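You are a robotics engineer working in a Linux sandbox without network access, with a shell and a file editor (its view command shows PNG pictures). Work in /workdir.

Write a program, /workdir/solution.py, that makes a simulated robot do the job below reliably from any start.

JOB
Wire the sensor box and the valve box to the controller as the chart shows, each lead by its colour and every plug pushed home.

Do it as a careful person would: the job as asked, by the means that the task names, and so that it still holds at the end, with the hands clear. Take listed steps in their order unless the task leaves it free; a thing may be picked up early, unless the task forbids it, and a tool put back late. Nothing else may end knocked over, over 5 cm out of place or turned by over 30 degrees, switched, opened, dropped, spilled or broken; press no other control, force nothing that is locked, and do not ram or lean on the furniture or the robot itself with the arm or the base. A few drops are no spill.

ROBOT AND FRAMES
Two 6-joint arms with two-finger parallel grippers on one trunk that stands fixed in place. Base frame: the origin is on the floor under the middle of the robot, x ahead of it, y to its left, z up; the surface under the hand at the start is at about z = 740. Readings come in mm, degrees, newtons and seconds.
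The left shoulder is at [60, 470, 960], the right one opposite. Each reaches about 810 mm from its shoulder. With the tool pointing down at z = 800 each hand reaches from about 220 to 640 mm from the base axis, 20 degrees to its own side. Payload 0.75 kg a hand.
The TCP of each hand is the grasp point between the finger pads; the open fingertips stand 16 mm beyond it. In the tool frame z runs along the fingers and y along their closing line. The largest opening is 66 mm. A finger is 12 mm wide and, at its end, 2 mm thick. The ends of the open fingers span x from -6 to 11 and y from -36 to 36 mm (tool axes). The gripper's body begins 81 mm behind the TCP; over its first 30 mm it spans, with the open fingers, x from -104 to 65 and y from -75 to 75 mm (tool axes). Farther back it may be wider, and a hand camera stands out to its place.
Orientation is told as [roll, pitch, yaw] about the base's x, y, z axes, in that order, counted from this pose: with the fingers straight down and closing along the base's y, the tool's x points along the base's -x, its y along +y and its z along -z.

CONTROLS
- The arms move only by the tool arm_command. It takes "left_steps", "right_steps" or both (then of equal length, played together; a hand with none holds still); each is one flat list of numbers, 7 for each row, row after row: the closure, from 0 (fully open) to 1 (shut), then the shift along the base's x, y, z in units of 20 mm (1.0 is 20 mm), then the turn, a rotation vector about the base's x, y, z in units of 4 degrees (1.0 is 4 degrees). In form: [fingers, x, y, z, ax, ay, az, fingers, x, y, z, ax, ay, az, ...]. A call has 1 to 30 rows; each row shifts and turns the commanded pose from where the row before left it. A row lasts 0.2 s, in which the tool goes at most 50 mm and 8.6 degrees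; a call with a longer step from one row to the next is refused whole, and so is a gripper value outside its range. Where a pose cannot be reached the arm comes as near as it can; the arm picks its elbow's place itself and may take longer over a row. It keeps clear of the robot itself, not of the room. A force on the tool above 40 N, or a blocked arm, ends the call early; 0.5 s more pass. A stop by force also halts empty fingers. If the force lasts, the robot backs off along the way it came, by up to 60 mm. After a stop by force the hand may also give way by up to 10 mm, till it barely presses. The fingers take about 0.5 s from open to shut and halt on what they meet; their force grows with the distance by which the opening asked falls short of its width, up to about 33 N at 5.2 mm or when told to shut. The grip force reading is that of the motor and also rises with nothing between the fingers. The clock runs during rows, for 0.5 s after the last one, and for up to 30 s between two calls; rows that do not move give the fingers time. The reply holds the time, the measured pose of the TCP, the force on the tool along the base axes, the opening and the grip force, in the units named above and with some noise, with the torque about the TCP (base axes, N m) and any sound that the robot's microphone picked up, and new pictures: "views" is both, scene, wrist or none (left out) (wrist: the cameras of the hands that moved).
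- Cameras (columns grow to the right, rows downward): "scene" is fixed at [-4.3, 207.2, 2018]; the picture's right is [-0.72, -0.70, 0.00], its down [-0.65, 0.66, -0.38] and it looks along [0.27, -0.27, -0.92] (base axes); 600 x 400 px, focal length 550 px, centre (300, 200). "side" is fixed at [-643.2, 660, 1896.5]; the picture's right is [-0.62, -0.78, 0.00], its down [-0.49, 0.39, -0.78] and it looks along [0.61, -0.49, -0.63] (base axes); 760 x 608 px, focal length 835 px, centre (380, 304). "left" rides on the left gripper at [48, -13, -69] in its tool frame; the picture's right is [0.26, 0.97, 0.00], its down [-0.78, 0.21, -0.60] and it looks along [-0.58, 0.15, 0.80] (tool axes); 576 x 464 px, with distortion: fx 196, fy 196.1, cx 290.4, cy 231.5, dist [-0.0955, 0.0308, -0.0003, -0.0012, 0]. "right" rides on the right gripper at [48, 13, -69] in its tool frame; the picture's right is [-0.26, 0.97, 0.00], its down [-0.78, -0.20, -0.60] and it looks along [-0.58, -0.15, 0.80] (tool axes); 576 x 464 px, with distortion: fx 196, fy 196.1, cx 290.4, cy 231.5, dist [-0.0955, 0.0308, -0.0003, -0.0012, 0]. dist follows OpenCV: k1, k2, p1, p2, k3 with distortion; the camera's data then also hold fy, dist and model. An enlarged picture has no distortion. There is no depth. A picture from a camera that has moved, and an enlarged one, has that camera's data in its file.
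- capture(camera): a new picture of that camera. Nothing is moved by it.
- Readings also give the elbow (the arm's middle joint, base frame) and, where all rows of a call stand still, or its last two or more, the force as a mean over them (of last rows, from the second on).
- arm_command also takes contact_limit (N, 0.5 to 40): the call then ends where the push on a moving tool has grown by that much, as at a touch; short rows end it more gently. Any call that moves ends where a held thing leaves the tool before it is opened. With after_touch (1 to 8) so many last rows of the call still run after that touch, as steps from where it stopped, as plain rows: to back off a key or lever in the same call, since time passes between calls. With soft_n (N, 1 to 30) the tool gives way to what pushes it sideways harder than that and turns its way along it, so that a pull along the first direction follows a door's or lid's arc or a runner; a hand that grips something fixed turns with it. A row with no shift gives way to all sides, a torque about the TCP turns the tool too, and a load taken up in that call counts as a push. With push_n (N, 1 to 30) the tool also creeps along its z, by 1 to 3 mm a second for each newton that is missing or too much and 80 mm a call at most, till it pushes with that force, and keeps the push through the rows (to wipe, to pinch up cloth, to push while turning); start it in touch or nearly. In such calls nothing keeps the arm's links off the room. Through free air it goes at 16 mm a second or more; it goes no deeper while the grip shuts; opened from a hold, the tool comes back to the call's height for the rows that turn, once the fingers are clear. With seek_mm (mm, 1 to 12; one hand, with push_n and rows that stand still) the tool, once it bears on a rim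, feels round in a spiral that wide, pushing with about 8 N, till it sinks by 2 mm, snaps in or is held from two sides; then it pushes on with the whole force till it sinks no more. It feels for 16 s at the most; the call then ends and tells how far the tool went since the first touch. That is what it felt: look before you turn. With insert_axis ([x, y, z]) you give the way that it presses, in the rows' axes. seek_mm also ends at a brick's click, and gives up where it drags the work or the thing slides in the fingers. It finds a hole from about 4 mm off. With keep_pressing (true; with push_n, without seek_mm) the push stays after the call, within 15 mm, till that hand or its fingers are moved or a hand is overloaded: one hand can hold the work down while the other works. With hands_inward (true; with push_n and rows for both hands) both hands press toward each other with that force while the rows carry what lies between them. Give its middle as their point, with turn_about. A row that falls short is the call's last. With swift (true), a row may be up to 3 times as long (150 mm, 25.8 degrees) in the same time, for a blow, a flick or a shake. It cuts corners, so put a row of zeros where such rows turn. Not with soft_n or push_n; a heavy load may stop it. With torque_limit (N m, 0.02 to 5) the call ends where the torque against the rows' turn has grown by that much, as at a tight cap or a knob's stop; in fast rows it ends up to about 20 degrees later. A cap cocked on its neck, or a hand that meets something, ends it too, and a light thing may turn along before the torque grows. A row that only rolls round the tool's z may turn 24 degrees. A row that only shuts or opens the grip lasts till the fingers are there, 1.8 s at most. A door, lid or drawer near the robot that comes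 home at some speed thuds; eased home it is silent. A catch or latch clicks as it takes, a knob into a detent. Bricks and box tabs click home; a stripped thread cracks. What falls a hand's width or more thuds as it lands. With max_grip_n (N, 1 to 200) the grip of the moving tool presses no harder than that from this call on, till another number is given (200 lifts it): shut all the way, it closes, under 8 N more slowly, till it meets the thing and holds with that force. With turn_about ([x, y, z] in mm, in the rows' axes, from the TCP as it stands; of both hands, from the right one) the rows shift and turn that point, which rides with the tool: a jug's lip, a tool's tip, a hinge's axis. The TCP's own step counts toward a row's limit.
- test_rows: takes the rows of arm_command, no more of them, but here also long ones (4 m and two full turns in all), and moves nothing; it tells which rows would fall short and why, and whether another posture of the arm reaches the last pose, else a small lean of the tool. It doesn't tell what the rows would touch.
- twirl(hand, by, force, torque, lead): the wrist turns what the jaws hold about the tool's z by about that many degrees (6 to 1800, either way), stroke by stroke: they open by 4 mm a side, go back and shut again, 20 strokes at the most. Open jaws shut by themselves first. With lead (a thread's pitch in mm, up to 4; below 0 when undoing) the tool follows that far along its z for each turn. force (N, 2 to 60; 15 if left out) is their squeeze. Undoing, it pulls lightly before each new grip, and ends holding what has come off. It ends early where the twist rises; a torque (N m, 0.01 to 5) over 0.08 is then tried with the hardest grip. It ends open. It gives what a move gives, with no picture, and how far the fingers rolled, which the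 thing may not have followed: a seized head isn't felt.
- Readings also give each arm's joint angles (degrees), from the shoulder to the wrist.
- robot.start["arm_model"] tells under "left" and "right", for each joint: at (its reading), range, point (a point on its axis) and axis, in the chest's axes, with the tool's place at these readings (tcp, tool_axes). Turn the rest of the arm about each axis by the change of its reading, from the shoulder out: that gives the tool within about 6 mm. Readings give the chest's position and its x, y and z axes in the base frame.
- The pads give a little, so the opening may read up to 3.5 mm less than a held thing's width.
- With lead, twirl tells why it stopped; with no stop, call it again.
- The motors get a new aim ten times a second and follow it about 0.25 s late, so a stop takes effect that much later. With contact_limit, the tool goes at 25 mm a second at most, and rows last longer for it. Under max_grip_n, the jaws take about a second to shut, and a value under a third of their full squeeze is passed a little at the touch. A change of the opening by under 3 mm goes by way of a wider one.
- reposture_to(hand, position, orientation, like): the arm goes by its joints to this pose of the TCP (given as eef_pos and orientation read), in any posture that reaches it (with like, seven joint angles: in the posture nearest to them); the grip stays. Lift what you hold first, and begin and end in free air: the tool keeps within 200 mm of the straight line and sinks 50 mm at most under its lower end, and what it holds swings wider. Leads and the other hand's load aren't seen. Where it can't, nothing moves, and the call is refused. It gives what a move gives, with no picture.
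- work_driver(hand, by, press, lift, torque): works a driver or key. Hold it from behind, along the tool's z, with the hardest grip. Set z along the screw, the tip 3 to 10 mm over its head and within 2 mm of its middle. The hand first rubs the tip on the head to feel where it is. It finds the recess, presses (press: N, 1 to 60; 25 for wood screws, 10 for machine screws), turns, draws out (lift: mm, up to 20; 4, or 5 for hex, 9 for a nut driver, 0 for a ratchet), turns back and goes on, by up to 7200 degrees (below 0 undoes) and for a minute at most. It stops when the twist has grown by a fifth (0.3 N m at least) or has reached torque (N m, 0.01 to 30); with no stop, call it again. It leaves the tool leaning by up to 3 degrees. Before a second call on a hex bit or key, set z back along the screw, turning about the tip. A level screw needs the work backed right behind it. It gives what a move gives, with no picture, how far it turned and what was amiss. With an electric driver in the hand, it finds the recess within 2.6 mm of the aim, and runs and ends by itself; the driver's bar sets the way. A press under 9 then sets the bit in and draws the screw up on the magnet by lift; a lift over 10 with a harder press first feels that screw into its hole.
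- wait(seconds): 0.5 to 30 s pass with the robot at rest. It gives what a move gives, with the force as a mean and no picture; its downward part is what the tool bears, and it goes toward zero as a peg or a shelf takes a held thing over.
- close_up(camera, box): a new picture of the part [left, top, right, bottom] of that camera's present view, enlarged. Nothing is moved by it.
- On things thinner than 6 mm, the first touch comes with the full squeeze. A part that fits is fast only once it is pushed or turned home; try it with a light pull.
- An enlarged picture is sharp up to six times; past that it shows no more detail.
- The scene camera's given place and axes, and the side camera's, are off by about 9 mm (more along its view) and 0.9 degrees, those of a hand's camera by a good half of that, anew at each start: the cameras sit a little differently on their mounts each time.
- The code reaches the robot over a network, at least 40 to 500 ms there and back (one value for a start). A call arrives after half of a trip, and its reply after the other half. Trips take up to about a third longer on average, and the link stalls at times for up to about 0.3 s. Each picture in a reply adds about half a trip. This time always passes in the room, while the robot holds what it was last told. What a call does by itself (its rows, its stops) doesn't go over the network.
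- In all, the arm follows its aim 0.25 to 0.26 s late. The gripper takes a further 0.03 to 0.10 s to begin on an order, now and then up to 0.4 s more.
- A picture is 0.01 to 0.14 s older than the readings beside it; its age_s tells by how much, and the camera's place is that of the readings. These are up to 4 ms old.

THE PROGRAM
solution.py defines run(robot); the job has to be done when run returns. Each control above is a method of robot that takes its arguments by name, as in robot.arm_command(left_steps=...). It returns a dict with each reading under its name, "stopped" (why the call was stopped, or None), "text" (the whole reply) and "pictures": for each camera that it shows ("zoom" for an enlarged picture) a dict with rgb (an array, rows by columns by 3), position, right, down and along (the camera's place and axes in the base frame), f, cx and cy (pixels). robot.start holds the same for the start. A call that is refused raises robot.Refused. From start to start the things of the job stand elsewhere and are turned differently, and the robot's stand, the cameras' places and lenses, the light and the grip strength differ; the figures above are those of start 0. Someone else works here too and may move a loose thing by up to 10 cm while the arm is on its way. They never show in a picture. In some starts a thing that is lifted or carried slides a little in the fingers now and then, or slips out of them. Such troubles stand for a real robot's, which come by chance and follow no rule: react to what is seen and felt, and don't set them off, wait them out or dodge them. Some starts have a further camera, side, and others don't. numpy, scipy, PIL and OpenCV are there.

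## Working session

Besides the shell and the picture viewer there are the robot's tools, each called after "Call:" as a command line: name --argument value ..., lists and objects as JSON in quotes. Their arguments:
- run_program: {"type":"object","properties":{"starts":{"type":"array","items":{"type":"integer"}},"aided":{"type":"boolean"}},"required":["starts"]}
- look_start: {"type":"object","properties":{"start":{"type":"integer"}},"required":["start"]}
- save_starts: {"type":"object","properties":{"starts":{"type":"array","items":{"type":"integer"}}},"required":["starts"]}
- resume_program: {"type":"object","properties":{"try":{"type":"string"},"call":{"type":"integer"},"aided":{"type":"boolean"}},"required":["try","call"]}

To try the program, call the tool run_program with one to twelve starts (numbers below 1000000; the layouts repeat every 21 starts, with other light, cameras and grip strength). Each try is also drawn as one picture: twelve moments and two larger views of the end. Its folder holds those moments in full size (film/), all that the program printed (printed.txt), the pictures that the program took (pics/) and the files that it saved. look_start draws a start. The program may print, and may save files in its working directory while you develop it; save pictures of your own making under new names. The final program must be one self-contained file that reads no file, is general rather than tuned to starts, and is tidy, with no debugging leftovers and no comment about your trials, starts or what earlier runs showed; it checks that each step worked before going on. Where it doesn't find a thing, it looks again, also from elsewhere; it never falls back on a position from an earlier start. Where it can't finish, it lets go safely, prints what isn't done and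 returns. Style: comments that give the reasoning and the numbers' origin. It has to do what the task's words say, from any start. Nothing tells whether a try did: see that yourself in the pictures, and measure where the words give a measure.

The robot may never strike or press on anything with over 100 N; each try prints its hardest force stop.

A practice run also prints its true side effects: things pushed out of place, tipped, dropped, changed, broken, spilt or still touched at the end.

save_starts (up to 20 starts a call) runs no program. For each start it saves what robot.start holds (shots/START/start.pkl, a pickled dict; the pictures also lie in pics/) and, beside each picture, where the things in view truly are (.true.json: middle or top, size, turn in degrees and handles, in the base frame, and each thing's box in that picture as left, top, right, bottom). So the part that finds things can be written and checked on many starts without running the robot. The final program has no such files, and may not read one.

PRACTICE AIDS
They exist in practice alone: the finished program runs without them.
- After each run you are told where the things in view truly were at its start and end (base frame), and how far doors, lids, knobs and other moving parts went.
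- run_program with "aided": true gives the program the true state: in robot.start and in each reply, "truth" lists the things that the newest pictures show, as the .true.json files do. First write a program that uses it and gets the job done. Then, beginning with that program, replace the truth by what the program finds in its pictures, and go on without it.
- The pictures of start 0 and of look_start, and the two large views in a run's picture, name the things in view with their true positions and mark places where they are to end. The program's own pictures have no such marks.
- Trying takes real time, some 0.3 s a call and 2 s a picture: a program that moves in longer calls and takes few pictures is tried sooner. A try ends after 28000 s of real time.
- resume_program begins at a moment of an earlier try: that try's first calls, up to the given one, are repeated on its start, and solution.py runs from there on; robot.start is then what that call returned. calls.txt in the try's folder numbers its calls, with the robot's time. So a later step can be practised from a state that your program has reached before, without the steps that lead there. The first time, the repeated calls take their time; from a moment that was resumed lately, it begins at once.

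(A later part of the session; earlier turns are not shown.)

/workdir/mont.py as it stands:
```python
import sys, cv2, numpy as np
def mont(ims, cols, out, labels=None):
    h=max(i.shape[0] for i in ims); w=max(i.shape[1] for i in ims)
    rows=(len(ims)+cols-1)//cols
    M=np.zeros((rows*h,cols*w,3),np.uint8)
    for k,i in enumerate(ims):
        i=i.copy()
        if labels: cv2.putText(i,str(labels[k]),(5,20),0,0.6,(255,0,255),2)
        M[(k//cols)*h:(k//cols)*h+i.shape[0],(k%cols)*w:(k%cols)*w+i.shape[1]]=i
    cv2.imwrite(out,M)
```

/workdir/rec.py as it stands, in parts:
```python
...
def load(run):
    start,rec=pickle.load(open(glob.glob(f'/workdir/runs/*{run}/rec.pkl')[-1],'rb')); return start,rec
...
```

```bash
cd /workdir && cat src/e_job.py
```

```text
# ---------------------------------------------------------------- the job

WIRING = {"red": (0, 2), "yellow": (1, 4), "green": (5, 8), "blue": (7, 9)}
PIN_TIP = PLUG_FRONT + PIN_LENGTH
RESTING = 6.0                                # a lying plug's axis above the table
CARRYING = 66.0                              # ... and a carried one's: it clears the seated plugs
GRIPPED = (8.5, 12.6)                        # the 12 mm barrel, as the opening may read it
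AJAR = 21.0                                  # 4 mm of air on each side of the barrel


def lifted(frame, height):
    return nudged(frame, np.r_[UP * height, 0, 0, 0])


def around(frame, half):
    """The corners of a block about a frame's origin."""
    return apply(frame, np.mgrid[-1:2:2, -1:2:2, -1:2:2].reshape(3, -1).T * half)


def grasp(lean, backward=False, along=0.0):
    """The tool's pose in a lying plug's frame: the fingertips are on the table, and the stretch of
    their pads that meets the barrel is centred `along` from the barrel's middle."""
    height = TIP_Z * np.cos(lean) + TIP_NEAR * np.sin(lean) - RESTING
    middle = height * np.tan(lean) - (TIP_FAR + TIP_NEAR) / 2 / np.cos(lean)
    return pointing([along, 0, 0], np.pi * backward) @ hand([-middle, 0, height], 0, lean)


def hand_points(opening):
    """Points on the fingers, the camera and the gripper's body, in the tool frame."""
    fingers = [(x, side * (opening / 2 + y), TIP_Z - up) for up in range(0, 70, 7) for side in (1, -1)
               for x in (TIP_FAR - 0.35 * up, TIP_NEAR + 0.19 * up) for y in (0, TIP_THICK + 0.43 * up)]
    camera = [(x, y, -62) for x in (30, 68) for y in (-35, 0, 35)]
    body = [(x, y, -81) for x in (-104, -50, 0, 65) for y in (-75, -25, 25, 75)]
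    return np.array(fingers + camera + body, float)


class Job:
    def __init__(self, robot):
        self.arms = [Arm(robot, side) for side in ("left", "right")]
        self.active = None
        self.seated = set()                  # the sockets whose plugs are home
        self.loose = {colour: [] for colour in HUES}
        self.setbacks = []                   # where a pick or a plugging went wrong

    def colour_of(self, socket):
        return next(colour for colour, ends in WIRING.items() if socket in ends)

    def open_ends(self, colour):
        return [socket for socket in WIRING[colour] if socket not in self.seated]

    # -- room to move

    def use(self, arm):
        """Only one arm works at a time; the other waits aside."""
        if self.active not in (None, arm):
            self.park(self.active)
        self.active = arm

    def park(self, arm):
        self.travel(arm, parking(arm), opening=FULL_OPENING)

    def travel(self, arm, goal, **options):
        """Goes to a pose by a way above the leads and the boxes."""
        safe = self.row.table + 110
        ends = [lifted(frame, safe - frame[2, 3]) for frame in (arm.pose, goal) if frame[2, 3] < safe - 10]
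        return arm.go(*(end for end in ends if arm.posture(end) is not None), goal, **options)

    def clearance(self, tool, opening):
        """The hand's least distance from the boxes and the seated plugs."""
        points, least = apply(tool, hand_points(opening)), np.inf
        for box, frame in enumerate(self.row.boxes):
            half = BOX_SOCKETS[box][0] + BOX_END
            low, high = np.array([0, -half, -100]), np.array([BOX_DEPTH, half, BOX_TOPS[box]])
            local = apply(np.linalg.inv(frame), points)
            least = min(least, np.linalg.norm(local - np.clip(local, low, high), axis=1).min())
        for socket in self.seated:
            local = apply(np.linalg.inv(self.row.sockets[socket]), points)
            local[:, 0] -= np.clip(local[:, 0], PROFILE[0, 0] - PLUG_FRONT + 4, 0)
            least = min(least, np.linalg.norm(local, axis=1).min() - PLUG_RADIUS)
        return least

    def pick_cost(self, arm, tool):
        """What it costs to have the hand here at the table, and 35 mm higher for its last look."""
        room = min(self.clearance(lifted(tool, height), AJAR) for height in (0, 18, 35))
        if room < 2:
            return np.inf
        return max(arm.strain(tool), arm.strain(lifted(tool, 50))) + max(0, 10 - room) / 4

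    def way_in(self, arm, held, socket):
        """The cheapest way to have the held plug home: (cost, the tool's pose). A plug may go in
        rolled about its own axis; that brings the wrist nearer to the shoulder."""
        best = (np.inf, None)
        for roll in (0, 10, 20, 30, 40):
            if roll / 15 < best[0]:
                plug = self.row.sockets[socket] @ pose(turn([-arm.sign * rad(roll), 0, 0]), [-PLUG_FRONT, 0, 0])
                tool = plug @ np.linalg.inv(held)
                before = nudged(tool, np.r_[-40 * plug[:3, 0], 0, 0, 0])
                if self.clearance(tool, 2 * PLUG_RADIUS) > 2 and arm.reach_margin(tool) > 20:
                    best = min(best, (roll / 15 + max(arm.strain(tool), arm.strain(before)), tool), key=lambda way: way[0])
        return best

    def best_grasp(self, plug, socket):
        """The cheapest grasp of a lying plug that also brings it home: (cost, arm, grasp)."""
        best = (np.inf, None, None)
        for lean in (25, 20, 30, 15, 35, 10):
            for arm in self.arms:
                # At 25 degrees the camera sees both the pin and the socket between the fingers.
                cost = abs(lean - 25) / 10 + 0.3 * (arm is not self.active)
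                hold = grasp(rad(lean), along=-1.0)
                if cost < best[0]:
                    cost += self.pick_cost(arm, plug @ hold)
                if cost < best[0]:
                    cost += self.way_in(arm, np.linalg.inv(hold), socket)[0]
                if cost < best[0]:
                    best = (cost, arm, hold)
        return best

    # -- looking

    def plugs_in(self, picture, colour):
        def on_bench(points):
            return (self.row.depth_in(points) < 10) & (points[:, 0] > 120) & (abs(points[:, 1]) < 620)

        plugs = find_plugs(picture, colour, self.row.table, on_bench)
        homes = [apply(self.row.sockets[socket], [-PLUG_FRONT, 0, 0]) for socket in WIRING[colour] if socket in self.seated]
        plugs = [plug for plug in plugs if all(
            np.linalg.norm(np.cross(unit(plug.middle - picture.eye), home - picture.eye)) > 12 for home in homes)]
        for plug in plugs:
            # other cables where the fingers have to come down
            sides = apply(plug.frame, np.mgrid[-9:7.1:2, -1:2:2, -4:-3].reshape(3, -1).T * [1, 11, 1])
            top = apply(plug.frame, np.mgrid[-14:15:2, 0:1, 5:6].reshape(3, -1).T)
            plug.clutter = (picture.sample(picture.mask("lead"), picture.project(sides)).mean()
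                            + picture.sample(picture.mask("lead") - picture.mask(colour), picture.project(top)).mean())
            plug.frame = pointing(plug.middle, heading_of(plug.frame))
        return plugs

    def look_over(self, arm, y, back=220.0, lean=40.0):
        """Looks at the table from before the boxes, at y along their row, and notes the plugs."""
        self.use(arm)
        stations = [self.row.frame @ hand([-back, y + arm.sign * aside, 145], 0, rad(lean - less))
                    for aside in (0, 60, 120, 180) for less in (0, 12, 24)]
        station = next((frame for frame in stations if arm.strain(frame) < 2), None)
        if station is None or not self.travel(arm, station, opening=FULL_OPENING):
            return
        pictures = overview(arm)
        for picture in pictures:
            arm.correct(picture, self.row)
        for picture in pictures:
            picture.pose = arm.pose @ arm.mount
        for colour in HUES:
            if self.open_ends(colour):
                seen = [plug for picture in pictures for plug in self.plugs_in(picture, colour)]
                self.remember(colour, sorted(seen, key=lambda plug: -plug.edges))
        note('over', arm.side, {c: [(*p.middle.round().tolist(), round(np.degrees(heading_of(p.frame))), p.edges, round(float(p.clutter), 2)) for p in v] for c, v in self.loose.items() if v})

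    def remember(self, colour, seen):
        """Keeps as many plugs as the lead has loose ends: those just seen, then those seen before."""
        kept = []
        for plug in seen + self.loose[colour]:
            if all(np.linalg.norm((plug.middle - other.middle)[:2]) > (11 if plug in seen else 25) for other in kept):
                kept.append(plug)
        self.loose[colour] = kept[:len(self.open_ends(colour))]

    def search(self):
        """Looks from more and more places till a loose plug is known."""
        for back, lean, aside in ((220, 40, 110), (260, 12, 110), (160, 20, 40), (160, 20, 230), (250, 20, 300), (130, 5, 130)):
            for arm in sorted(self.arms, key=lambda arm: arm is not self.active):
                self.look_over(arm, arm.sign * aside, back, lean)
                if any(self.loose.values()):
                    return
        raise Unfinished("no loose plug is to be seen")

    def gap_at(self, arm, socket):
        """Looks at a socket from above its plug: the plug's distance from home, or None."""
        self.use(arm)
        frame = self.row.sockets[socket]
        views = [frame @ pose(turn([-arm.sign * rad(roll), 0, 0])) @ hand([-back, 0, 75], 0, rad(lean))
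                 for back, lean in ((75, 38), (50, 25), (110, 48)) for roll in (0, 20, 35)]
        for view in [view for view in views if arm.strain(view) < 3][:3]:
            if self.travel(arm, view, opening=FULL_OPENING):
                picture = arm.look(around(frame @ pose(position=[-20, 0, 0]), [30, 32, 12]))
                if arm.correct(picture, self.row)[socket] > 0.2:
                    gap = find_gap(picture, self.colour_of(socket), frame)
                    if gap is not None:
                        return gap
        return None

    # -- handling a plug

    def holding(self, arm):
        return GRIPPED[0] < arm.opening < GRIPPED[1]

    def pick(self, arm, colour, plug, hold):
        """Picks up a lying plug. Gives its pose in the tool frame, or None."""
        self.use(arm)
        self.loose[colour].remove(plug)
        if not self.travel(arm, lifted(plug.frame @ hold, 35), opening=AJAR + 9):
            return None
        seen = self.plugs_in(arm.look(around(plug.frame, [48, 35, 8])), colour)
        near = [found for found in seen if np.linalg.norm(found.middle - plug.middle) < 14
                and abs(wrapped(heading_of(found.frame) - heading_of(plug.frame))) < rad(15)]
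        note('hover', colour, plug.middle, [(p.middle.round(1).tolist(), round(np.degrees(heading_of(p.frame))), p.edges, round(float(p.clutter), 2)) for p in seen], truly(arm, colour))
        if not near:                         # it has been moved
            self.remember(colour, seen)
            return None
        tool = near[0].frame @ hold
        # The fingertips stop just above the barrel, and then go on until they rest on the table.
        if not (arm.go(lifted(tool, 14), opening=AJAR, within=2.0) and arm.go(lifted(tool, -1.5), learn=False)):
            return None
        note('down', (np.linalg.inv(near[0].frame) @ arm.pose)[:3, 3] - hold[:3, 3], arm.force)
        arm.grip(0)
        held = np.linalg.inv(arm.pose) @ near[0].frame
        note('grip', arm.opening)
        if not self.holding(arm):            # nothing, or a cable as well
            arm.grip(AJAR)
            arm.go(lifted(tool, 35))
            return None
        # Shutting has pushed the plug into the fingers' middle plane.
        axis = unit(held[:3, 0] * [1, 0, 1])
        across = np.array([0, np.sign(held[1, 1]), 0])
        return pose(np.c_[axis, across, np.cross(axis, across)], held[:3, 3] * [1, 0, 1])

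    def carry(self, arm, held, goal):
        """Lifts the held plug, and takes it over the other leads to the tool pose `goal`."""
        ends = [lifted(frame, self.row.table + CARRYING - (frame @ held)[2, 3]) for frame in (arm.pose, goal)]
        return arm.go(*(end for end in ends if arm.posture(end) is not None), goal, pace=20.0) and self.holding(arm)

    def let_go(self, arm):
        arm.grip(AJAR + 2)
        arm.go(arm.pose @ pose(position=[0, 0, -45]), learn=False)

    def lay_down(self, arm, held):
        """Sets whatever is still in the fingers down, a little before the boxes."""
        if arm.opening > 1.0:
            tool = arm.pose
            back = max(0.0, self.row.depth_in(tool[:3, 3]) + 95)
            tool = nudged(tool, np.r_[-back * self.row.frame[:3, 0], 0, 0, 0])
            ends = np.r_[apply(tool @ held, [[PIN_TIP, 0, -2], [-PLUG_FRONT, 0, -RESTING]]), apply(tool, hand_points(AJAR))]
            arm.go(tool, lifted(tool, self.row.table + 3 - ends[:, 2].min()), pace=15.0, learn=False)
        self.let_go(arm)

    def push(self, arm, socket, held):
        """Feels for the hole and pushes the plug in. Tells whether it snapped home."""
        frame = self.row.sockets[socket]
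        # 8 N leave a plug 4 mm short of home and 14 N seat it; from 17 N on, a pin that has
        # missed the hole tips the plug in the fingers.
        for force, seek in ((14, 5), (18, 1), (23, 1)):
            arm.send([], rest=3, push_n=force, seek_mm=seek, insert_axis=frame[:3, 0].tolist())
            tip = apply(np.linalg.inv(frame) @ arm.pose @ held, [PIN_TIP, 0, 0])
            note('push', force, tip, arm.heard, arm.opening, truly(arm, self.colour_of(socket)))
            if "snap" in arm.heard:
                return True
            if tip[0] < 5 or not self.holding(arm):
                break
        return False

    def plug_in(self, arm, colour, held, socket):
        """Takes the held plug to its socket and pushes it home, or else lays it down again."""
        frame = self.row.sockets[socket]

        def before(gap):
            """The tool's pose with the pin's tip this far before the socket."""
            return nudged(home, np.r_[-(PIN_LENGTH + gap) * frame[:3, 0], 0, 0, 0])

        home = self.way_in(arm, held, socket)[1]
        ready = home is not None and self.carry(arm, held, before(16))
        for _ in range(4):
            if not ready:
                break
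            picture = arm.look(np.r_[around(arm.pose @ held, [32, 12, 10]), around(frame, [1, 16, 16])])
            rims = arm.correct(picture, self.row)
            plug = find_held(picture, colour, arm.pose @ held)
            if plug is None:
                break
            note('slip', difference(np.linalg.inv(arm.pose) @ plug.frame, held) * [1, 1, 1, 57, 57, 57], 'rim', rims[socket], truly(arm, colour))
            held = np.linalg.inv(arm.pose) @ plug.frame
            home = self.way_in(arm, held, socket)[1]
            if home is None:
                break
            # Coming straight in leaves each joint's friction on the side it has during the push.
            for _ in range(3):
                ready = arm.go(before(9)) and arm.go(before(3))
                tip = apply(np.linalg.inv(frame) @ arm.pose @ held, [PIN_TIP, 0, 0])
                note('tip', tip)
                if not ready or np.hypot(*tip[1:]) < 1.8:
                    break
            if ready and self.holding(arm) and self.push(arm, socket, held):
                self.let_go(arm)
                return True
            ready = arm.go(before(16), pace=8.0, learn=False) and self.holding(arm)
        self.lay_down(arm, held)
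        return False

    # -- choosing

    def next_step(self):
        """The loose plug to take next, with its socket, arm and grasp."""
        steps = []
        for colour, plugs in self.loose.items():
            ends = self.open_ends(colour)
            # The left plug goes to the left socket, so that the lead doesn't cross itself.
            plugs = sorted(plugs, key=lambda plug: -plug.middle[1])
            pairs = zip(plugs, ends) if len(plugs) == len(ends) else ((plug, end) for plug in plugs for end in ends)
            for plug, socket in pairs:
                # A seated plug and its cable hang over what lies before the socket.
                others = [other.middle for lying in self.loose.values() for other in lying if other is not plug]
                local = apply(np.linalg.inv(self.row.sockets[socket]), np.reshape(others, (-1, 3)))
                covered = (np.clip((45 - abs(local[:, 1])) / 25, 0, 1) * np.clip((local[:, 0] + 150) / 70, 0, 1)).sum()
                failed = sum(np.linalg.norm(plug.middle - place) < 25 for place in self.setbacks)
                cost, arm, hold = self.best_grasp(plug.frame, socket)
                cost = min(cost, 20) * 0.3 + 2 * covered + 8 * plug.clutter + 2 * failed + (len(plugs) < len(ends))
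                steps.append((cost + 0.5 * (arm is not self.active), colour, plug, socket, arm, hold))
        note('steps', [(round(float(s[0]), 1), s[3]) for s in steps])
        return min(steps, key=lambda step: step[0])[1:]

    def work(self):
        self.row = survey(self.arms)
        for arm in self.arms[::-1]:
            self.look_over(arm, arm.sign * 110)
        for _ in range(30):
            if len(self.seated) == 8:
                break
            if not any(self.loose.values()):
                self.search()
            colour, plug, socket, arm, hold = self.next_step()
            if arm is None:
                raise Unfinished("out of reach")
            note('STEP', colour, socket, arm.side, plug.middle, np.degrees(np.arcsin(hold[0, 2])))
            held = self.pick(arm, colour, plug, hold)
            if held is not None and self.plug_in(arm, colour, held, socket):
                self.seated.add(socket)
                self.remember(colour, [])
            else:
                note('SETBACK')
                self.setbacks.append(plug.middle)
            if len(self.seated) < 8:
                self.look_over(arm, arm.sign * 110)
        for socket in sorted(self.seated, reverse=self.active.sign < 0):
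            self.gap_at(self.arms[socket > 4], socket)


def run(robot):
    job = Job(robot)
    try:
        job.work()
    except Unfinished as reason:
        print("Not done:", reason)
    job.park(job.active)
    print(sorted(job.seated), len(job.setbacks))
```

```bash
cd /workdir && ls runs | tail -8; cut -c1-260 runs/011_start3/log.txt | grep -v "steps\|held \[" | head -70
```

```text
008_start1
008_start3
009_start1
010_start1
011_start1
011_start13
011_start3
011_start7
[7] sight left 10 [0, 1, 2, 3, 4, 5, 6, 7, 8, 9]
[7] adjust 0.51 62 0.41 [511.34  80.2  776.    -0.02   0.04  -0.17   0.    -0.13   0.37   0.  ] [-0.   -0.14 -0.14  0.29 -0.37  0.94  0.    0.    0.    0.    0.    0.  ]
[10] sight left 11 [0, 1, 2, 3, 4, 5, 6, 7, 8]
[10] adjust 2.01 98 0.71 [513.86  88.   774.86  -0.     0.06  -0.16   0.     0.03   0.09   0.  ] [ 0.01  0.09  0.38 -0.11  0.12  2.48  0.    0.    0.    0.    0.    0.  ]
[13] sight left 9 [0, 1, 2, 3, 4, 5, 6]
[13] adjust 3.33 126 0.82 [513.34  87.71 773.54   0.     0.14  -0.68  -0.     0.14  -0.23  -0.  ] [-0.    0.26  0.26  0.03  0.03  2.53  0.    0.    0.    0.    0.    0.  ]
[19] sight right 8 [2, 3, 4, 5, 6, 7, 8, 9]
[19] adjust 4.62 158 0.80 [516.17  91.02 773.6    0.01   0.07  -0.68  -0.     0.28  -0.36  -0.  ] [-0.42  0.26  0.25  0.03  0.03  2.52 -0.31 -0.43  0.66  1.09 -1.03  1.64]
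[22] sight right 9 [1, 2, 3, 5, 6, 7, 9]
[22] adjust 7.42 186 1.21 [514.02  89.3  772.5    0.     0.24  -0.6    0.    -0.13  -0.03  -0.01] [-0.18  0.31  0.29  0.09 -0.04  2.51  0.15 -0.09  1.46 -0.1  -1.08  3.63]
[25] sight right 9 [3, 4, 5, 6, 7, 8, 9]
[25] adjust 11.41 214 1.78 [515.01  91.85 770.65   0.    -0.22  -0.45   0.01   0.17   0.38  -0.01] [-0.45  0.41  0.33  0.19 -0.16  2.46 -0.19  0.28  0.21  1.29 -1.11  1.97]
[29] over right {'yellow': [(458.0, 230.0, 729.0, -16, 80, 0.5), (482.0, 277.0, 729.0, -16, 76, 0.5)], 'green': [(389.0, 34.0, 739.0, 32, 89, 0.0), (422.0, -18.0, 738.0, 32, 87, 0.0)], 'blue': [(384.0, -120.0, 745.0, 3, 87, 0.0), (385.0, -177.0, 746.0, -2, 87,
[33] over left {'red': [(421.0, 346.0, 734.0, -9, 87, 0.5), (454.0, 412.0, 731.0, -7, 87, 0.5)], 'yellow': [(456.0, 216.0, 730.0, -15, 89, 0.0), (481.0, 263.0, 729.0, -15, 89, 0.05)], 'green': [(384.0, 33.0, 745.0, 29, 85, 0.5), (415.0, -18.0, 744.0, 28, 85, 0
[33] STEP yellow 4 left [456.25 215.59 729.88] 20.00
[35] hover yellow [456.25 215.59 729.88] [([464.2, 261.1, 742.4], -11, 74, 0.16), ([441.8, 216.5, 742.9], -14, 87, 0.0)] [(465, 257, 746, -14, 0), (443, 213, 746, -15, 0)]
[35] SETBACK
[38] over left {'red': [(419.0, 347.0, 733.0, -9, 87, 0.5), (452.0, 413.0, 731.0, -6, 87, 0.5)], 'yellow': [(455.0, 217.0, 729.0, -15, 89, 0.0), (480.0, 265.0, 728.0, -14, 89, 0.02)], 'green': [(384.0, 34.0, 743.0, 29, 85, 0.5), (415.0, -16.0, 743.0, 29, 85, 0
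[38] STEP yellow 1 left [480.13 264.83 727.64] 25.00
[40] hover yellow [480.13 264.83 727.64] [([462.2, 260.9, 741.9], -13, 87, 0.0)] [(465, 257, 746, -14, 0), (443, 213, 746, -15, 0)]
[40] SETBACK
[43] over left {'red': [(454.0, 412.0, 731.0, -7, 87, 0.5), (421.0, 346.0, 733.0, -9, 87, 0.5)], 'yellow': [(456.0, 216.0, 730.0, -15, 89, 0.0), (481.0, 263.0, 728.0, -15, 89, 0.04)], 'green': [(384.0, 33.0, 744.0, 29, 85, 0.5), (416.0, -18.0, 744.0, 28, 85, 0
[43] STEP green 8 right [415.59 -17.99 743.78] 25.00
[46] hover green [415.59 -17.99 743.78] [([418.4, -19.1, 743.0], 31, 88, 0.0)] [(386, 32, 746, 32, 0), (418, -19, 746, 32, 0)]
[51] down [0.62 0.39 0.88] [-1.  -1.6  1.2]
[52] grip 10.70
[54] slip [-0.4   0.08 -0.2  -0.04  1.25 -0.08] rim 0.62 [(388, 31, 746, 44, 0), (471, -108, 778, 0, 1)]
[56] tip [-3.33  0.16  0.4 ]
[57] STOPPED stopped in row 3 (right hand): it sank and bears again, or is held from two sides; the commanded pose is now the measured one
[57] push 14 [14.45  0.47 -0.43] snap 10.70 [(389, 30, 746, 49, 0), (500, -110, 776, -1, 0)]
[62] over right {'red': [(454.0, 412.0, 731.0, -7, 87, 0.5), (421.0, 346.0, 733.0, -9, 87, 0.5)], 'yellow': [(461.0, 230.0, 728.0, -16, 79, 0.5), (482.0, 275.0, 730.0, -17, 78, 0.5)], 'green': [(391.0, 30.0, 741.0, 48, 86, 0.0)], 'blue': [(384.0, -121.0, 746.0
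[62] STEP blue 7 right [ 383.56 -121.28  746.44] 25.00
[64] hover blue [ 383.56 -121.28  746.44] [([388.2, -182.7, 746.0], -1, 87, 0.5), ([385.5, -123.6, 746.7], 3, 86, 0.0)] [(386, -124, 746, 4, 0), (389, -183, 746, 1, 0)]
[67] down [-0.16 -0.84 -0.82] [-1.1 -2.8  2.8]
[68] grip 11.00
[70] slip [-0.93  0.22  0.71  0.08  1.41  0.16] rim 0.69 [(468, -21, 764, 1, 0), (399, -184, 746, -39, 0)]
[72] tip [-2.72  0.04 -0.6 ]
[73] push 14 [1.2  4.41 2.13] None 11.00 [(487, -20, 777, 2, 2), (400, -184, 746, -44, 0)]
[75] slip [ 0.08 -0.04 -0.15  0.46 -0.74  0.92] rim 0.34 [(487, -27, 773, 2, 3), (400, -184, 746, -44, 0)]
[77] tip [1.06 0.26 1.28]
[78] STOPPED stopped in row 3 (right hand): it sank and bears again, or is held from two sides; the commanded pose is now the measured one
[78] push 14 [13.75  0.43  0.04] snap 11.00 [(500, -23, 776, 2, 1), (401, -185, 746, -48, 0)]
[83] over right {'red': [(454.0, 412.0, 731.0, -7, 87, 0.5), (421.0, 346.0, 733.0, -9, 87, 0.5)], 'yellow': [(462.0, 231.0, 732.0, -18, 80, 0.5), (489.0, 282.0, 729.0, -14, 79, 0.5)], 'green': [(395.0, 31.0, 745.0, 53, 87, 0.0)], 'blue': [(405.0, -182.0, 746.0
[83] STEP blue 9 right [ 404.94 -182.31  746.49] 25.00
[85] hover blue [ 404.94 -182.31  746.49] [([404.8, -182.6, 748.1], -48, 84, 0.0)] [(500, -23, 776, 1, 1), (401, -185, 746, -48, 0)]
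[88] down [-0.59 -0.6  -0.35] [-3.3 -2.5  1.5]
[89] grip 11.00
[91] slip [ 0.24  0.19 -0.11  0.15  1.18  0.32] rim 0.88 [(500, -23, 776, 1, 1), (469, -156, 769, 0, 0)]
[93] tip [-3.95 -0.66 -1.33]
[94] STOPPED stopped in row 3 (right hand): it sank and bears again, or is held from two sides; the commanded pose is now the measured one
[94] push 14 [13.86  0.02 -0.41] snap 11.00 [(500, -23, 776, 1, 1), (500, -160, 776, -1, -1)]
[99] over right {'red': [(454.0, 412.0, 731.0, -7, 87, 0.5), (421.0, 346.0, 733.0, -9, 87, 0.5)], 'yellow': [(482.0, 279.0, 727.0, -15, 77, 0.5), (457.0, 231.0, 728.0, -16, 76, 0.5)], 'green': [(391.0, 31.0, 740.0, 53, 87, 0.0)]}
[99] STEP green 5 left [391.37  31.48 740.42] 20.00
[102] hover green [391.37  31.48 740.42] [([392.6, 31.2, 743.1], 55, 80, 0.0)] [(390, 31, 746, 54, 0), (500, -110, 776, 0, 0)]
[107] down [-0.3  -0.95  3.52] [-1.5  2.9  0.5]
[108] grip 11.10
[110] slip [-1.11 -0.03  0.8  -0.05  1.   -0.13] rim 0.69 [(471, 64, 781, 0, 1), (500, -110, 776, 0, 0)]
[112] tip [-3.3  -0.78  0.67]
[113] STOPPED stopped in row 3 (left hand): it sank and bears again, or is held from two sides; the commanded pose is now the measured one
[113] push 14 [16.28 -0.04 -2.11] snap 11.10 [(500, 68, 776, 0, 1), (500, -110, 776, 0, 0)]
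[118] over left {'red': [(423.0, 350.0, 735.0, -9, 87, 0.49), (455.0, 415.0, 734.0, -7, 87, 0.5)], 'yellow': [(458.0, 219.0, 731.0, -15, 89, 0.0), (483.0, 267.0, 730.0, -14, 89, 0.01)]}
[118] STEP yellow 4 left [457.86 219.16 731.31] 20.00
[120] hover yellow [457.86 219.16 731.31] [([463.5, 263.6, 742.2], -13, 87, 0.0), ([440.8, 219.3, 742.0], -14, 85, 0.0)] [(465, 257, 746, -14, 0), (443, 213, 746, -15, 0)]
[120] SETBACK
[123] over left {'red': [(417.0, 345.0, 731.0, -8, 87, 0.5), (449.0, 409.0, 729.0, -6, 87, 0.5)], 'yellow': [(453.0, 215.0, 727.0, -15, 89, 0.0), (477.0, 262.0, 726.0, -14, 89, 0.01)]}
[123] STEP yellow 1 left [477.04 262.27 725.82] 25.00
[125] hover yellow [477.04 262.27 725.82] [([461.0, 259.4, 740.2], -13, 87, 0.0)] [(465, 257, 746, -14, 0), (443, 213, 746, -15, 0)]
[125] SETBACK
[128] over left {'red': [(422.0, 348.0, 735.0, -9, 87, 0.5), (455.0, 414.0, 733.0, -7, 87, 0.5)], 'yellow': [(458.0, 218.0, 731.0, -15, 89, 0.0), (483.0, 266.0, 730.0, -14, 89, 0.04)]}
[128] STEP yellow 4 left [458.2  218.25 731.19] 20.00
```

```bash
cd /workdir && cat rec.py sheet.py src_all.py; ls; ls runs/011_start3
```

```text
import pickle, cv2, numpy as np, glob
from mont import mont
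def load(run):
    start,rec=pickle.load(open(glob.glob(f'/workdir/runs/*{run}/rec.pkl')[-1],'rb')); return start,rec
def pic_of(e):
    for c,p in e[2]['pictures'].items():
        p=dict(p); p['rgb']=cv2.imdecode(p['rgb'],1); return p
def bgr(p): return np.ascontiguousarray(p['rgb'][...,::-1])
# sheet.py run first last [cols] [scale]: montage of the pictures of calls first..last (turned upright)
import sys
from rec import *
start,rec=load(sys.argv[1]); a,b=int(sys.argv[2]),int(sys.argv[3]); cols=int(sys.argv[4]) if len(sys.argv)>4 else 4; sc=float(sys.argv[5]) if len(sys.argv)>5 else .5
ims=[(i+1,bgr(pic_of(e))) for i,e in enumerate(rec) if a<=i+1<=b and e[2]['pictures']]
mont([cv2.resize(cv2.rotate(m,cv2.ROTATE_180),(int(576*sc),int(464*sc)),interpolation=cv2.INTER_AREA) for i,m in ims],cols,'/workdir/v/a.png',[i for i,m in ims])
print(len(ims),ims[0][1].shape)
import glob
for f in sorted(glob.glob('/workdir/src/*.py')): exec(compile(open(f).read(),f,'exec'))
np.set_printoptions(precision=2,suppress=True,linewidth=200)
def note(*a): print(*a)
def truly(*a): return ''
__pycache__
build.sh
dev_wrap.py
devlib.py
exp1.py
exp2.py
exp3.py
exp4.py
kin0.py
lg.py
mont.py
pics
rec.py
runs
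sheet.py
shots
solution.py
src
src_all.py
start0
t1.py
t10.py
t11.py
t12.py
t13.py
t14.py
t2.py
t3.py
t4.py
t5.py
t6.py
t7.py
t8.py
t9.py
v
views.pkl
vis0.py
calls.txt
film
film.png
log.txt
pics
printed.txt
rec.pkl
solution.py
```

```bash
cd /workdir && cut -c1-230 runs/011_start13/log.txt | grep -v "steps\|held \[\|over \|sight\|it sank and bears" | sed -n 6,140p
```

```text
[27] adjust 21.64 222 1.96 [516.81  44.12 771.48   0.01  -0.01   0.13   0.01   0.16  -0.05  -0.  ] [-0.05  0.19  0.19 -1.2  -0.23 -2.11 -0.41  0.13  0.16  2.56 -1.49  3.12]
[35] STEP red 2 left [408.72 195.31 736.53] 25.00
[39] down [-0.85  1.3  -0.24] [-6.8  6.4  8.9]
[40] grip 11.20
[42] slip [-1.12 -0.13  0.4  -0.03  3.05 -0.06] rim 0.69 [(399, 250, 746, 14, 0), (469, 153, 768, 0, -2)]
[44] tip [-4.32 -1.44 -0.03]
[45] push 14 [13.95 -0.71 -0.36] snap 11.30 [(401, 251, 746, 22, 0), (500, 152, 776, 0, 1)]
[50] STEP red 0 left [405.87 259.9  737.05] 25.00
[55] down [-0.48  0.31  0.11] [-2.7  2.2  6.4]
[56] grip 10.90
[58] slip [-1.25  0.02  0.32 -0.27  2.   -0.67] rim 0.91 [(469, 286, 771, 1, -1), (500, 152, 776, 0, 1)]
[60] tip [-4.39 -1.41  0.06]
[61] push 14 [14.71  0.18 -2.  ] snap 10.90 [(500, 290, 775, 0, 2), (500, 152, 776, 0, 1)]
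[66] STEP yellow 1 left [428.6  106.28 735.91] 20.00
[70] down [-0.6   1.02  0.17] [-1.3  1.9  8.8]
[71] grip 10.70
[73] slip [-0.85 -0.11 -0.79  0.11  0.42  0.31] rim 0.97 [(471, 236, 774, 0, 2), (385, 58, 746, -54, 0)]
[75] tip [-2.68 -0.12 -0.14]
[76] push 14 [13.99 -0.29 -0.4 ] snap 10.60 [(500, 240, 775, 1, 1), (385, 58, 746, -60, 0)]
[81] STEP yellow 4 left [390.6   59.96 737.75] 25.00
[85] down [ 0.05 -2.12  1.23] [-4.3  6.   8.3]
[86] grip 11.20
[91] SETBACK
[94] STEP yellow 4 left [429.13  56.92 735.81] 25.00
[98] down [ 0.27 -1.41  0.91] [-3.5  4.1  4.6]
[99] grip 10.90
[101] slip [-1.   -0.11 -0.52  0.06  1.33  0.13] rim 0.69 [(500, 240, 776, 1, 0), (469, 61, 772, 0, 2)]
[103] tip [-3.22  1.06  0.65]
[104] push 14 [14.4  -0.59 -0.51] snap 10.90 [(500, 240, 776, 1, 0), (500, 62, 775, 1, 2)]
[109] STEP green 8 right [ 473.85 -108.86  740.49] 25.00
[116] down [-0.24  0.7  -0.81] [-2.4 -1.8  2.1]
[117] grip 10.70
[119] slip [0.46 0.14 0.32 0.27 2.21 0.58] rim 0.56 [(453, -53, 746, 17, 0), (472, -160, 772, 0, 0)]
[121] tip [-4.5   1.95 -0.45]
[123] tip [-4.45  1.62  1.6 ]
[125] tip [-4.28  0.88  1.81]
[126] push 14 [12.01  0.76 -0.06] snap 10.70 [(453, -53, 746, 18, 0), (500, -160, 775, 1, 1)]
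[131] STEP green 5 right [453.26 -50.48 748.28] 25.00
[136] down [1.25 0.54 0.12] [-3.1 -2.3  0.5]
[137] grip 10.90
[139] slip [-0.09  0.13  1.02  0.03  1.93  0.06] rim 0.00 [(472, 19, 769, 0, 0), (500, -160, 776, 0, 1)]
[141] tip [-5.32  2.64 -0.24]
[143] tip [-5.04  1.51 -0.94]
[144] push 14 [2.2  9.81 5.21] None 10.90 [(487, 27, 778, 4, 8), (500, -160, 776, 0, 1)]
[146] slip [ 0.34 -0.02 -0.6   0.22 -6.11  0.56] rim 0.06 [(487, 9, 758, 3, 7), (500, -160, 776, 0, 1)]
[148] tip [  0.45  -5.48 -12.24]
[150] tip [ 0.25 -5.74 -6.95]
[152] tip [ 0.64 -0.63  7.94]
[153] push 14 [2.45 3.01 3.39] None 10.90 [(488, 18, 779, 8, 15), (500, -160, 776, 0, 1)]
[155] slip [  0.77  -0.05  -0.55  -0.02 -11.13  -0.41] rim 0.00 [(488, 0, 770, 5, 14), (500, -160, 776, 0, 1)]
[158] SETBACK
[161] STEP green 5 right [469.42 -32.32 744.91] 25.00
[162] STOPPED stopped in row 16 (right hand): the force on the tool passed its limit at 40 N (the readings are from after the stop); the commanded pose is now the measured one
[162] SETBACK
[165] STEP green 5 right [466.16 -27.97 744.6 ] 25.00
[172] down [-1.69  3.41 -0.56] [-4.8 -3.3  2.5]
[173] grip 10.90
[175] slip [-0.73  0.09  0.94  0.62  1.6   1.52] rim 0.44 [(473, 17, 770, -2, 0), (500, -160, 776, 0, 1)]
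[177] tip [-4.82  1.05  0.61]
[178] push 14 [-0.63  5.54 -5.86] None 10.90 [(487, 22, 770, 2, 7), (500, -160, 776, 0, 1)]
[180] slip [ 0.14  0.   -0.78  0.01 -6.77 -0.42] rim 0.38 [(488, 18, 773, 2, 8), (500, -160, 776, 0, 1)]
[182] tip [ 0.02 15.4  14.59]
[184] tip [-0.13 12.87 13.52]
[186] tip [-0.35  2.77 10.51]
[187] push 14 [2.13 4.61 9.79] None 10.90 [(488, 20, 787, 4, 15), (500, -160, 776, 0, 1)]
[189] slip [  0.73  -0.04  -1.1    0.07 -13.92  -0.72] rim 0.00 [(488, 13, 790, 4, 16), (500, -160, 776, 0, 1)]
[192] SETBACK
[195] STEP blue 9 right [ 380.42 -216.36  743.42] 15.00
[202] down [  3.8  -29.44   3.38] [0.1 0.7 2. ]
[203] grip 0.50
[205] SETBACK
[208] STEP blue 7 right [ 348.78 -160.87  742.52] 20.00
[215] down [-3.4   3.28  0.34] [-1.2 -3.5  4.5]
[216] grip 0.00
[218] SETBACK
[221] STEP green 5 right [485.07 -24.21 746.38] 25.00
[223] SETBACK
[226] STEP blue 7 right [ 334.94 -140.03  743.17] 20.00
[233] down [0.15 2.36 0.51] [ 0.  -0.8  1.6]
[234] grip 10.80
[236] slip [ 0.55  0.1  -0.45 -0.05  1.33 -0.15] rim 0.00 [(474, -56, 763, 3, 8), (390, -215, 746, -47, 0)]
[238] tip [-0.29 12.88  2.1 ]
[240] tip [1.32 2.98 2.28]
[242] tip [0.54 0.18 6.24]
[243] push 14 [11.4   1.98  4.39] None 10.80 [(498, -74, 775, 3, 2), (390, -215, 746, -50, 0)]
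[244] push 18 [14.53  3.17  3.79] snap 10.80 [(500, -73, 776, 2, 0), (391, -215, 746, -52, 0)]
[249] STEP blue 9 right [ 399.3  -213.51  741.56] 25.00
[256] down [-1.93  1.53  1.09] [-2.6 -2.7  2. ]
[257] grip 10.90
[259] slip [-0.76 -0.01  0.36  0.59  1.3   1.2 ] rim 0.66 [(500, -72, 776, -1, 0), (467, -204, 771, -4, 1)]
[261] tip [-2.6   0.32  0.81]
[262] push 14 [11.86 -0.47 -0.37] None 10.90 [(500, -72, 776, -1, 0), (499, -209, 775, -1, 1)]
[263] push 18 [12.72 -0.36 -1.19] snap 10.90 [(500, -72, 776, -1, 0), (499, -209, 775, -1, 2)]
[268] STEP green 5 right [486.49 -14.42 745.41] 25.00
[270] SETBACK
[273] STEP green 5 right [485.21 -14.67 746.23] 25.00
[278] down [0.34 0.53 0.06] [-2.8 -2.7  1.8]
[279] grip 11.00
[281] slip [0.39 0.12 2.41 0.5  1.9  1.04] rim 0.44 [(473, 17, 770, 180, 0), (500, -160, 776, 0, 0)]
[283] tip [-3.8   0.26  0.64]
[284] push 14 [13.23  0.2  -0.09] snap 11.00 [(500, 17, 776, 179, -1), (500, -160, 776, 0, 0)]
[288] gap blue 2.87 83 1.00 17 18
[290] gap green 1.48 80 0.96 16 17
[292] gap blue 2.26 83 1.00 17 18
[294] gap green 1.84 79 1.00 17 14
[297] gap yellow 2.25 76 0.96 16 13
[299] gap red 2.00 81 1.00 17 16
[301] gap yellow 1.96 82 1.00 16 18
[303] gap red 1.83 83 1.00 17 18
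[304] real 1037.93 cpu 35.38 pics 87
```

```bash
cd /workdir && cat > t15.py <<'E'
import sys
from rec import *
start,rec=load(sys.argv[1])
for i in map(int,sys.argv[2:]):
    n,kw,r=rec[i-1]
    print('---',i,n,{k:(v if not k.endswith('steps') else (len(v)//7, np.round(np.array(v).reshape(-1,7)[:,1:].sum(0)*[20,20,20,4,4,4],1).tolist())) for k,v in kw.items()})
    print('\n'.join(l for l in r['text'].split('\n') if not any(w in l for w in ('elbow','joint','chest','truth','torque','grasp_force')))[:900])
E
python3 t15.py 011_start13 143 144 145 162 243 244 262 263 | grep -v "^left_"
```

```text
--- 143 arm_command {'right_steps': (7, [10.3, 1.1, 7.2, 0.9, -0.6, -0.2])}
time_s: 334.8
right_eef_pos: [477.1, 18.1, 781.1]
right_orientation: [18.1, -27.3, -3.7]
right_wrist_force: [-0.6, -1.1, -1.5]
right_mean force: [-1.22, -1.17, -1.81]
right_gripper_width: 10.9
--- 144 arm_command {'right_steps': (3, [0.0, 0.0, 0.0, 0.0, 0.0, 0.0]), 'push_n': 14, 'seek_mm': 5, 'insert_axis': [0.9999843125291324, 0.005601311956896334, 0.0]}
time_s: 352.5
right_eef_pos: [483.9, 24.3, 786.4]
right_orientation: [19.5, -26.9, -0.5]
right_wrist_force: [-15.6, -1.8, 6.1]
right_mean force: [-11.8, -0.69, 0.37]
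right_gripper_width: 10.9
the right tool went since the first touch: [1.3, 0.7, -2.7]
--- 145 arm_command {'right_steps': (8, [-17.0, -0.9, -3.6, -0.5, 0.3, 0.3])}
time_s: 354.9
right_eef_pos: [483.3, 6.7, 767.1]
right_orientation: [18.2, -26.8, -1.2]
right_wrist_force: [-1.9, 5.5, -2.6]
right_mean force: [-1.8, 6.67, -1.44]
right_gripper_width: 10.9
--- 162 arm_command {'right_steps': (17, [153.9, 46.9, -140.3, -11.6, 17.5, 22.6])}
time_s: 408.0
right_eef_pos: [502.2, -65.7, 818.2]
right_orientation: [-5.6, -26.3, 31.0]
right_wrist_force: [-1.4, -1.5, 0.9]
right_gripper_width: 30.9
stops so far: 1, the hardest at 40 N
stopped in row 16 (right hand): the force on the tool passed its limit at 40 N (the readings are from after the stop); the commanded pose is now the measured one
--- 243 arm_command {'right_steps': (3, [0.0, 0.0, 0.0, 0.0, 0.0, 0.0]), 'push_n': 14, 'seek_mm': 5, 'insert_axis': [0.9999843125291324, 0.005601311956896334, 0.0]}
time_s: 633.8
right_eef_pos: [497.8, -73.5, 788.3]
right_orientation: [-7.4, -23.3, 9.8]
right_wrist_force: [0.1, 0.1, 3.0]
right_mean force: [-12.46, -2.62, -1.18]
right_gripper_width: 10.8
the right tool went since the first touch: [11.1, 1.1, -1.7]
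stops so far: 1, the hardest at 40 N
stopped in row 3 (right hand): it sank and bears again, or is held from two sides; the commanded pose is now the measured one
--- 244 arm_command {'right_steps': (3, [0.0, 0.0, 0.0, 0.0, 0.0, 0.0]), 'push_n': 18, 'seek_mm': 1, 'insert_axis': [0.9999843125291324, 0.005601311956896334, 0.0]}
time_s: 638.6
right_eef_pos: [501.3, -72.7, 789.1]
right_orientation: [-8.4, -20.5, 10.2]
right_wrist_force: [-2.6, -2.7, 3.5]
right_mean force: [-11.94, -7.84, 4.12]
right_gripper_width: 10.8
the right tool went since the first touch: [3.2, 0.6, 0.4]
heard: snap
stops so far: 1, the hardest at 40 N
stopped in row 3 (right hand): it sank and bears again, or is held from two sides; the commanded pose is now the measured one
--- 262 arm_command {'right_steps': (3, [0.0, 0.0, 0.0, 0.0, 0.0, 0.0]), 'push_n': 14, 'seek_mm': 5, 'insert_axis': [0.9999996816927433, 0.0007978812016430102, 0.0]}
time_s: 683.4
right_eef_pos: [494.0, -207.8, 788.6]
right_orientation: [-3.7, -27.1, 5.5]
right_wrist_force: [-2.4, -1.2, 2.8]
right_mean force: [-10.29, -4.43, 3.58]
right_gripper_width: 10.9
the right tool went since the first touch: [5.9, -0.3, 0.3]
stops so far: 1, the hardest at 40 N
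stopped in row 3 (right hand): it sank and bears again, or is held from two sides; the commanded pose is now the measured one
--- 263 arm_command {'right_steps': (3, [0.0, 0.0, 0.0, 0.0, 0.0, 0.0]), 'push_n': 18, 'seek_mm': 1, 'insert_axis': [0.9999996816927433, 0.0007978812016430102, 0.0]}
time_s: 685.5
right_eef_pos: [494.9, -207.7, 788.2]
right_orientation: [-4.1, -26.3, 5.7]
right_wrist_force: [-2.7, -0.4, 3.7]
right_mean force: [-9.43, -4.85, 5.34]
right_gripper_width: 10.9
the right tool went since the first touch: [0.8, -0.1, -0.6]
heard: snap
stops so far: 1, the hardest at 40 N
stopped in row 3 (right hand): it sank and bears again, or is held from two sides; the commanded pose is now the measured one
```

```bash
cd /workdir && cut -c1-250 runs/011_start7/log.txt | grep -v "steps\|held \[\|over \|sight\|it sank and bears" | sed -n 6,110p
```

```text
[25] adjust 17.62 206 1.76 [510.61 141.05 774.64   0.    -0.15  -0.23   0.    -0.24   0.12  -0.01] [ 0.55  0.22 -0.18 -1.21  0.62  0.9   0.41 -0.04  0.3  -0.16  0.44  3.11]
[33] STEP yellow 4 left [448.31 253.48 735.52] 15.00
[35] SETBACK
[38] STEP red 0 left [311.75 380.61 743.59] 20.00
[42] down [-0.6  -0.36 -0.6 ] [-1.1  0.7  1.7]
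[43] grip 11.30
[45] slip [ 1.29 -0.32 -0.2  -0.01  1.82 -0.04] rim 0.00 [(468, 391, 770, 0, 0), (379, 297, 746, -30, 0)]
[47] tip [-3.3   0.56 -0.85]
[48] push 14 [11.53  0.83  2.02] None 11.20 [(496, 390, 778, 0, -5), (383, 291, 746, -39, 0)]
[49] push 18 [13.89  0.77 -0.01] None 11.20 [(498, 390, 778, -1, -5), (383, 291, 746, -41, 0)]
[50] push 23 [16.66  1.02 -2.14] snap 11.20 [(500, 390, 777, 0, -2), (384, 291, 746, -42, 0)]
[55] STEP yellow 1 left [465.51 313.93 734.91] 20.00
[57] SETBACK
[60] STEP yellow 4 left [448.59 254.13 735.86] 15.00
[62] SETBACK
[65] STEP yellow 1 left [465.85 314.   734.47] 20.00
[67] SETBACK
[70] STEP blue 9 right [ 449.28 -125.63  742.58] 25.00
[78] down [ 0.9  -0.1   2.67] [ 0.1 -0.8  0.7]
[79] grip 10.90
[81] slip [0.18 0.16 0.52 0.07 1.55 0.15] rim 0.34 [(451, -64, 746, -1, 0), (466, -113, 771, 0, 0)]
[83] tip [-3.72  0.32  0.06]
[84] push 14 [13.17  0.62 -0.92] snap 10.90 [(451, -64, 746, -1, 0), (500, -110, 775, 0, 1)]
[89] STEP green 5 left [437.01  76.94 747.7 ] 25.00
[97] down [0.15 0.17 2.68] [-0.5  1.5  1.4]
[98] grip 11.00
[100] slip [ 0.48 -0.32  0.07 -0.12  1.1  -0.26] rim 0.00 [(472, 119, 779, 0, 0), (453, 19, 746, -12, 0)]
[102] tip [-4.27 -1.77  0.85]
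[104] tip [-3.94 -1.37  0.67]
[105] push 14 [8.39 1.25 0.09] None 11.10 [(494, 118, 778, -2, -5), (453, 20, 746, -18, 0)]
[106] push 18 [14.75  1.58 -3.56] snap 11.10 [(499, 118, 777, -2, -3), (453, 20, 746, -18, 0)]
[111] STEP green 8 left [445.18  23.   744.96] 25.00
[117] down [ 1.36 -1.12  0.83] [-1.4  2.1  1. ]
[118] grip 11.00
[120] slip [ 0.78 -0.39 -0.17  0.34  0.79  0.72] rim 0.41 [(499, 118, 776, 0, 0), (473, -61, 778, -1, 1)]
[122] tip [-4.21 -0.88 -0.58]
[123] push 14 [ 7.83 -4.14 -5.02] None 11.00 [(499, 117, 776, 0, 0), (494, -63, 772, 1, 8)]
[124] push 18 [13.13 -3.89 -5.53] None 10.90 [(499, 117, 776, 0, 0), (496, -60, 774, -2, 4)]
[125] STOPPED stopped in row 3 (left hand): the force on the tool passed its limit at 40 N (the readings are from after the stop); the commanded pose is now the measured one
[125] push 23 [17.42 -4.39 -5.97] snap 11.00 [(499, 117, 776, 0, 0), (500, -61, 775, -1, 3)]
[130] STEP red 2 left [380.96 295.63 737.83] 10.00
[137] down [ 0.53 -1.63  0.11] [-1.1  1.3  2.6]
[138] grip 11.10
[140] slip [-0.16 -0.23 -1.46 -0.05  2.81 -0.29] rim 0.53 [(500, 390, 776, 0, 0), (473, 249, 774, -1, 1)]
[142] tip [-2.04 -0.08 -2.03]
[144] tip [-4.17 -1.12  0.56]
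[145] push 14 [14.48 -0.33 -2.04] snap 11.00 [(500, 390, 776, 0, 0), (501, 252, 776, 0, 1)]
[150] STEP blue 7 right [447.23 -63.62 745.21] 25.00
[153] SETBACK
[156] STEP blue 7 right [447.9  -67.69 740.42] 25.00
[158] SETBACK
[161] STEP blue 7 right [452.26 -66.13 742.34] 25.00
[163] SETBACK
[166] STEP yellow 1 left [471.24 330.6  730.93] 20.00
[169] SETBACK
[172] STEP yellow 4 left [443.68 252.81 737.49] 15.00
[176] down [-1.46 -0.19 -0.86] [-3.   2.7 10.4]
[177] grip 11.00
[179] slip [ 0.37 -0.26 -0.91 -0.32  1.17 -1.18] rim 0.00 [(462, 302, 746, 21, 0), (473, 178, 770, 2, 0)]
[181] tip [-3.38 10.31 -5.81]
[183] tip [-3.8   7.67 -5.76]
[185] tip [-4.98  4.6  -1.86]
[186] push 14 [2.42 9.26 6.05] None 11.00 [(462, 302, 746, 24, 0), (487, 172, 786, -5, 10)]
[188] slip [  0.94   0.02  -0.97  -0.11 -10.46   0.43] rim 0.00 [(462, 302, 746, 24, 0), (487, 172, 790, -5, 11)]
[191] SETBACK
[194] STEP yellow 4 left [468.7  170.58 735.69] 25.00
[196] SETBACK
[199] STEP yellow 4 left [467.27 169.86 733.62] 25.00
[201] SETBACK
[204] STEP yellow 4 left [469.51 169.95 735.81] 25.00
[206] SETBACK
[209] STEP yellow 1 left [466.72 304.84 733.44] 20.00
[211] SETBACK
[214] STEP yellow 4 left [468.99 170.21 736.37] 25.00
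[216] SETBACK
[219] STEP yellow 1 left [466.26 305.29 734.12] 20.00
[221] SETBACK
[224] STEP yellow 4 left [470.98 169.57 734.25] 25.00
[226] SETBACK
[229] STEP yellow 1 left [465.85 305.36 734.17] 20.00
[231] SETBACK
[234] STEP yellow 4 left [469.11 170.19 736.25] 25.00
[236] SETBACK
[239] STEP yellow 1 left [466.52 305.09 734.15] 20.00
[241] SETBACK
[244] STEP blue 7 right [446.06 -63.94 744.43] 25.00
[247] SETBACK
[250] STEP blue 7 right [452.06 -67.03 741.92] 25.00
[252] SETBACK
[255] STEP blue 7 right [451.14 -66.84 742.09] 25.00
[257] SETBACK
[260] STEP blue 7 right [451.86 -66.89 742.55] 25.00
[262] SETBACK
[265] STEP yellow 1 left [467.5  316.33 737.21] 20.00
[268] SETBACK
[271] STEP yellow 4 left [469.68 170.19 733.97] 25.00
[273] SETBACK
[278] gap red 1.43 89 1.00 17 24
[280] gap red 1.77 85 1.00 17 20
[300] real 1056.35 cpu 53.24 pics 126
```

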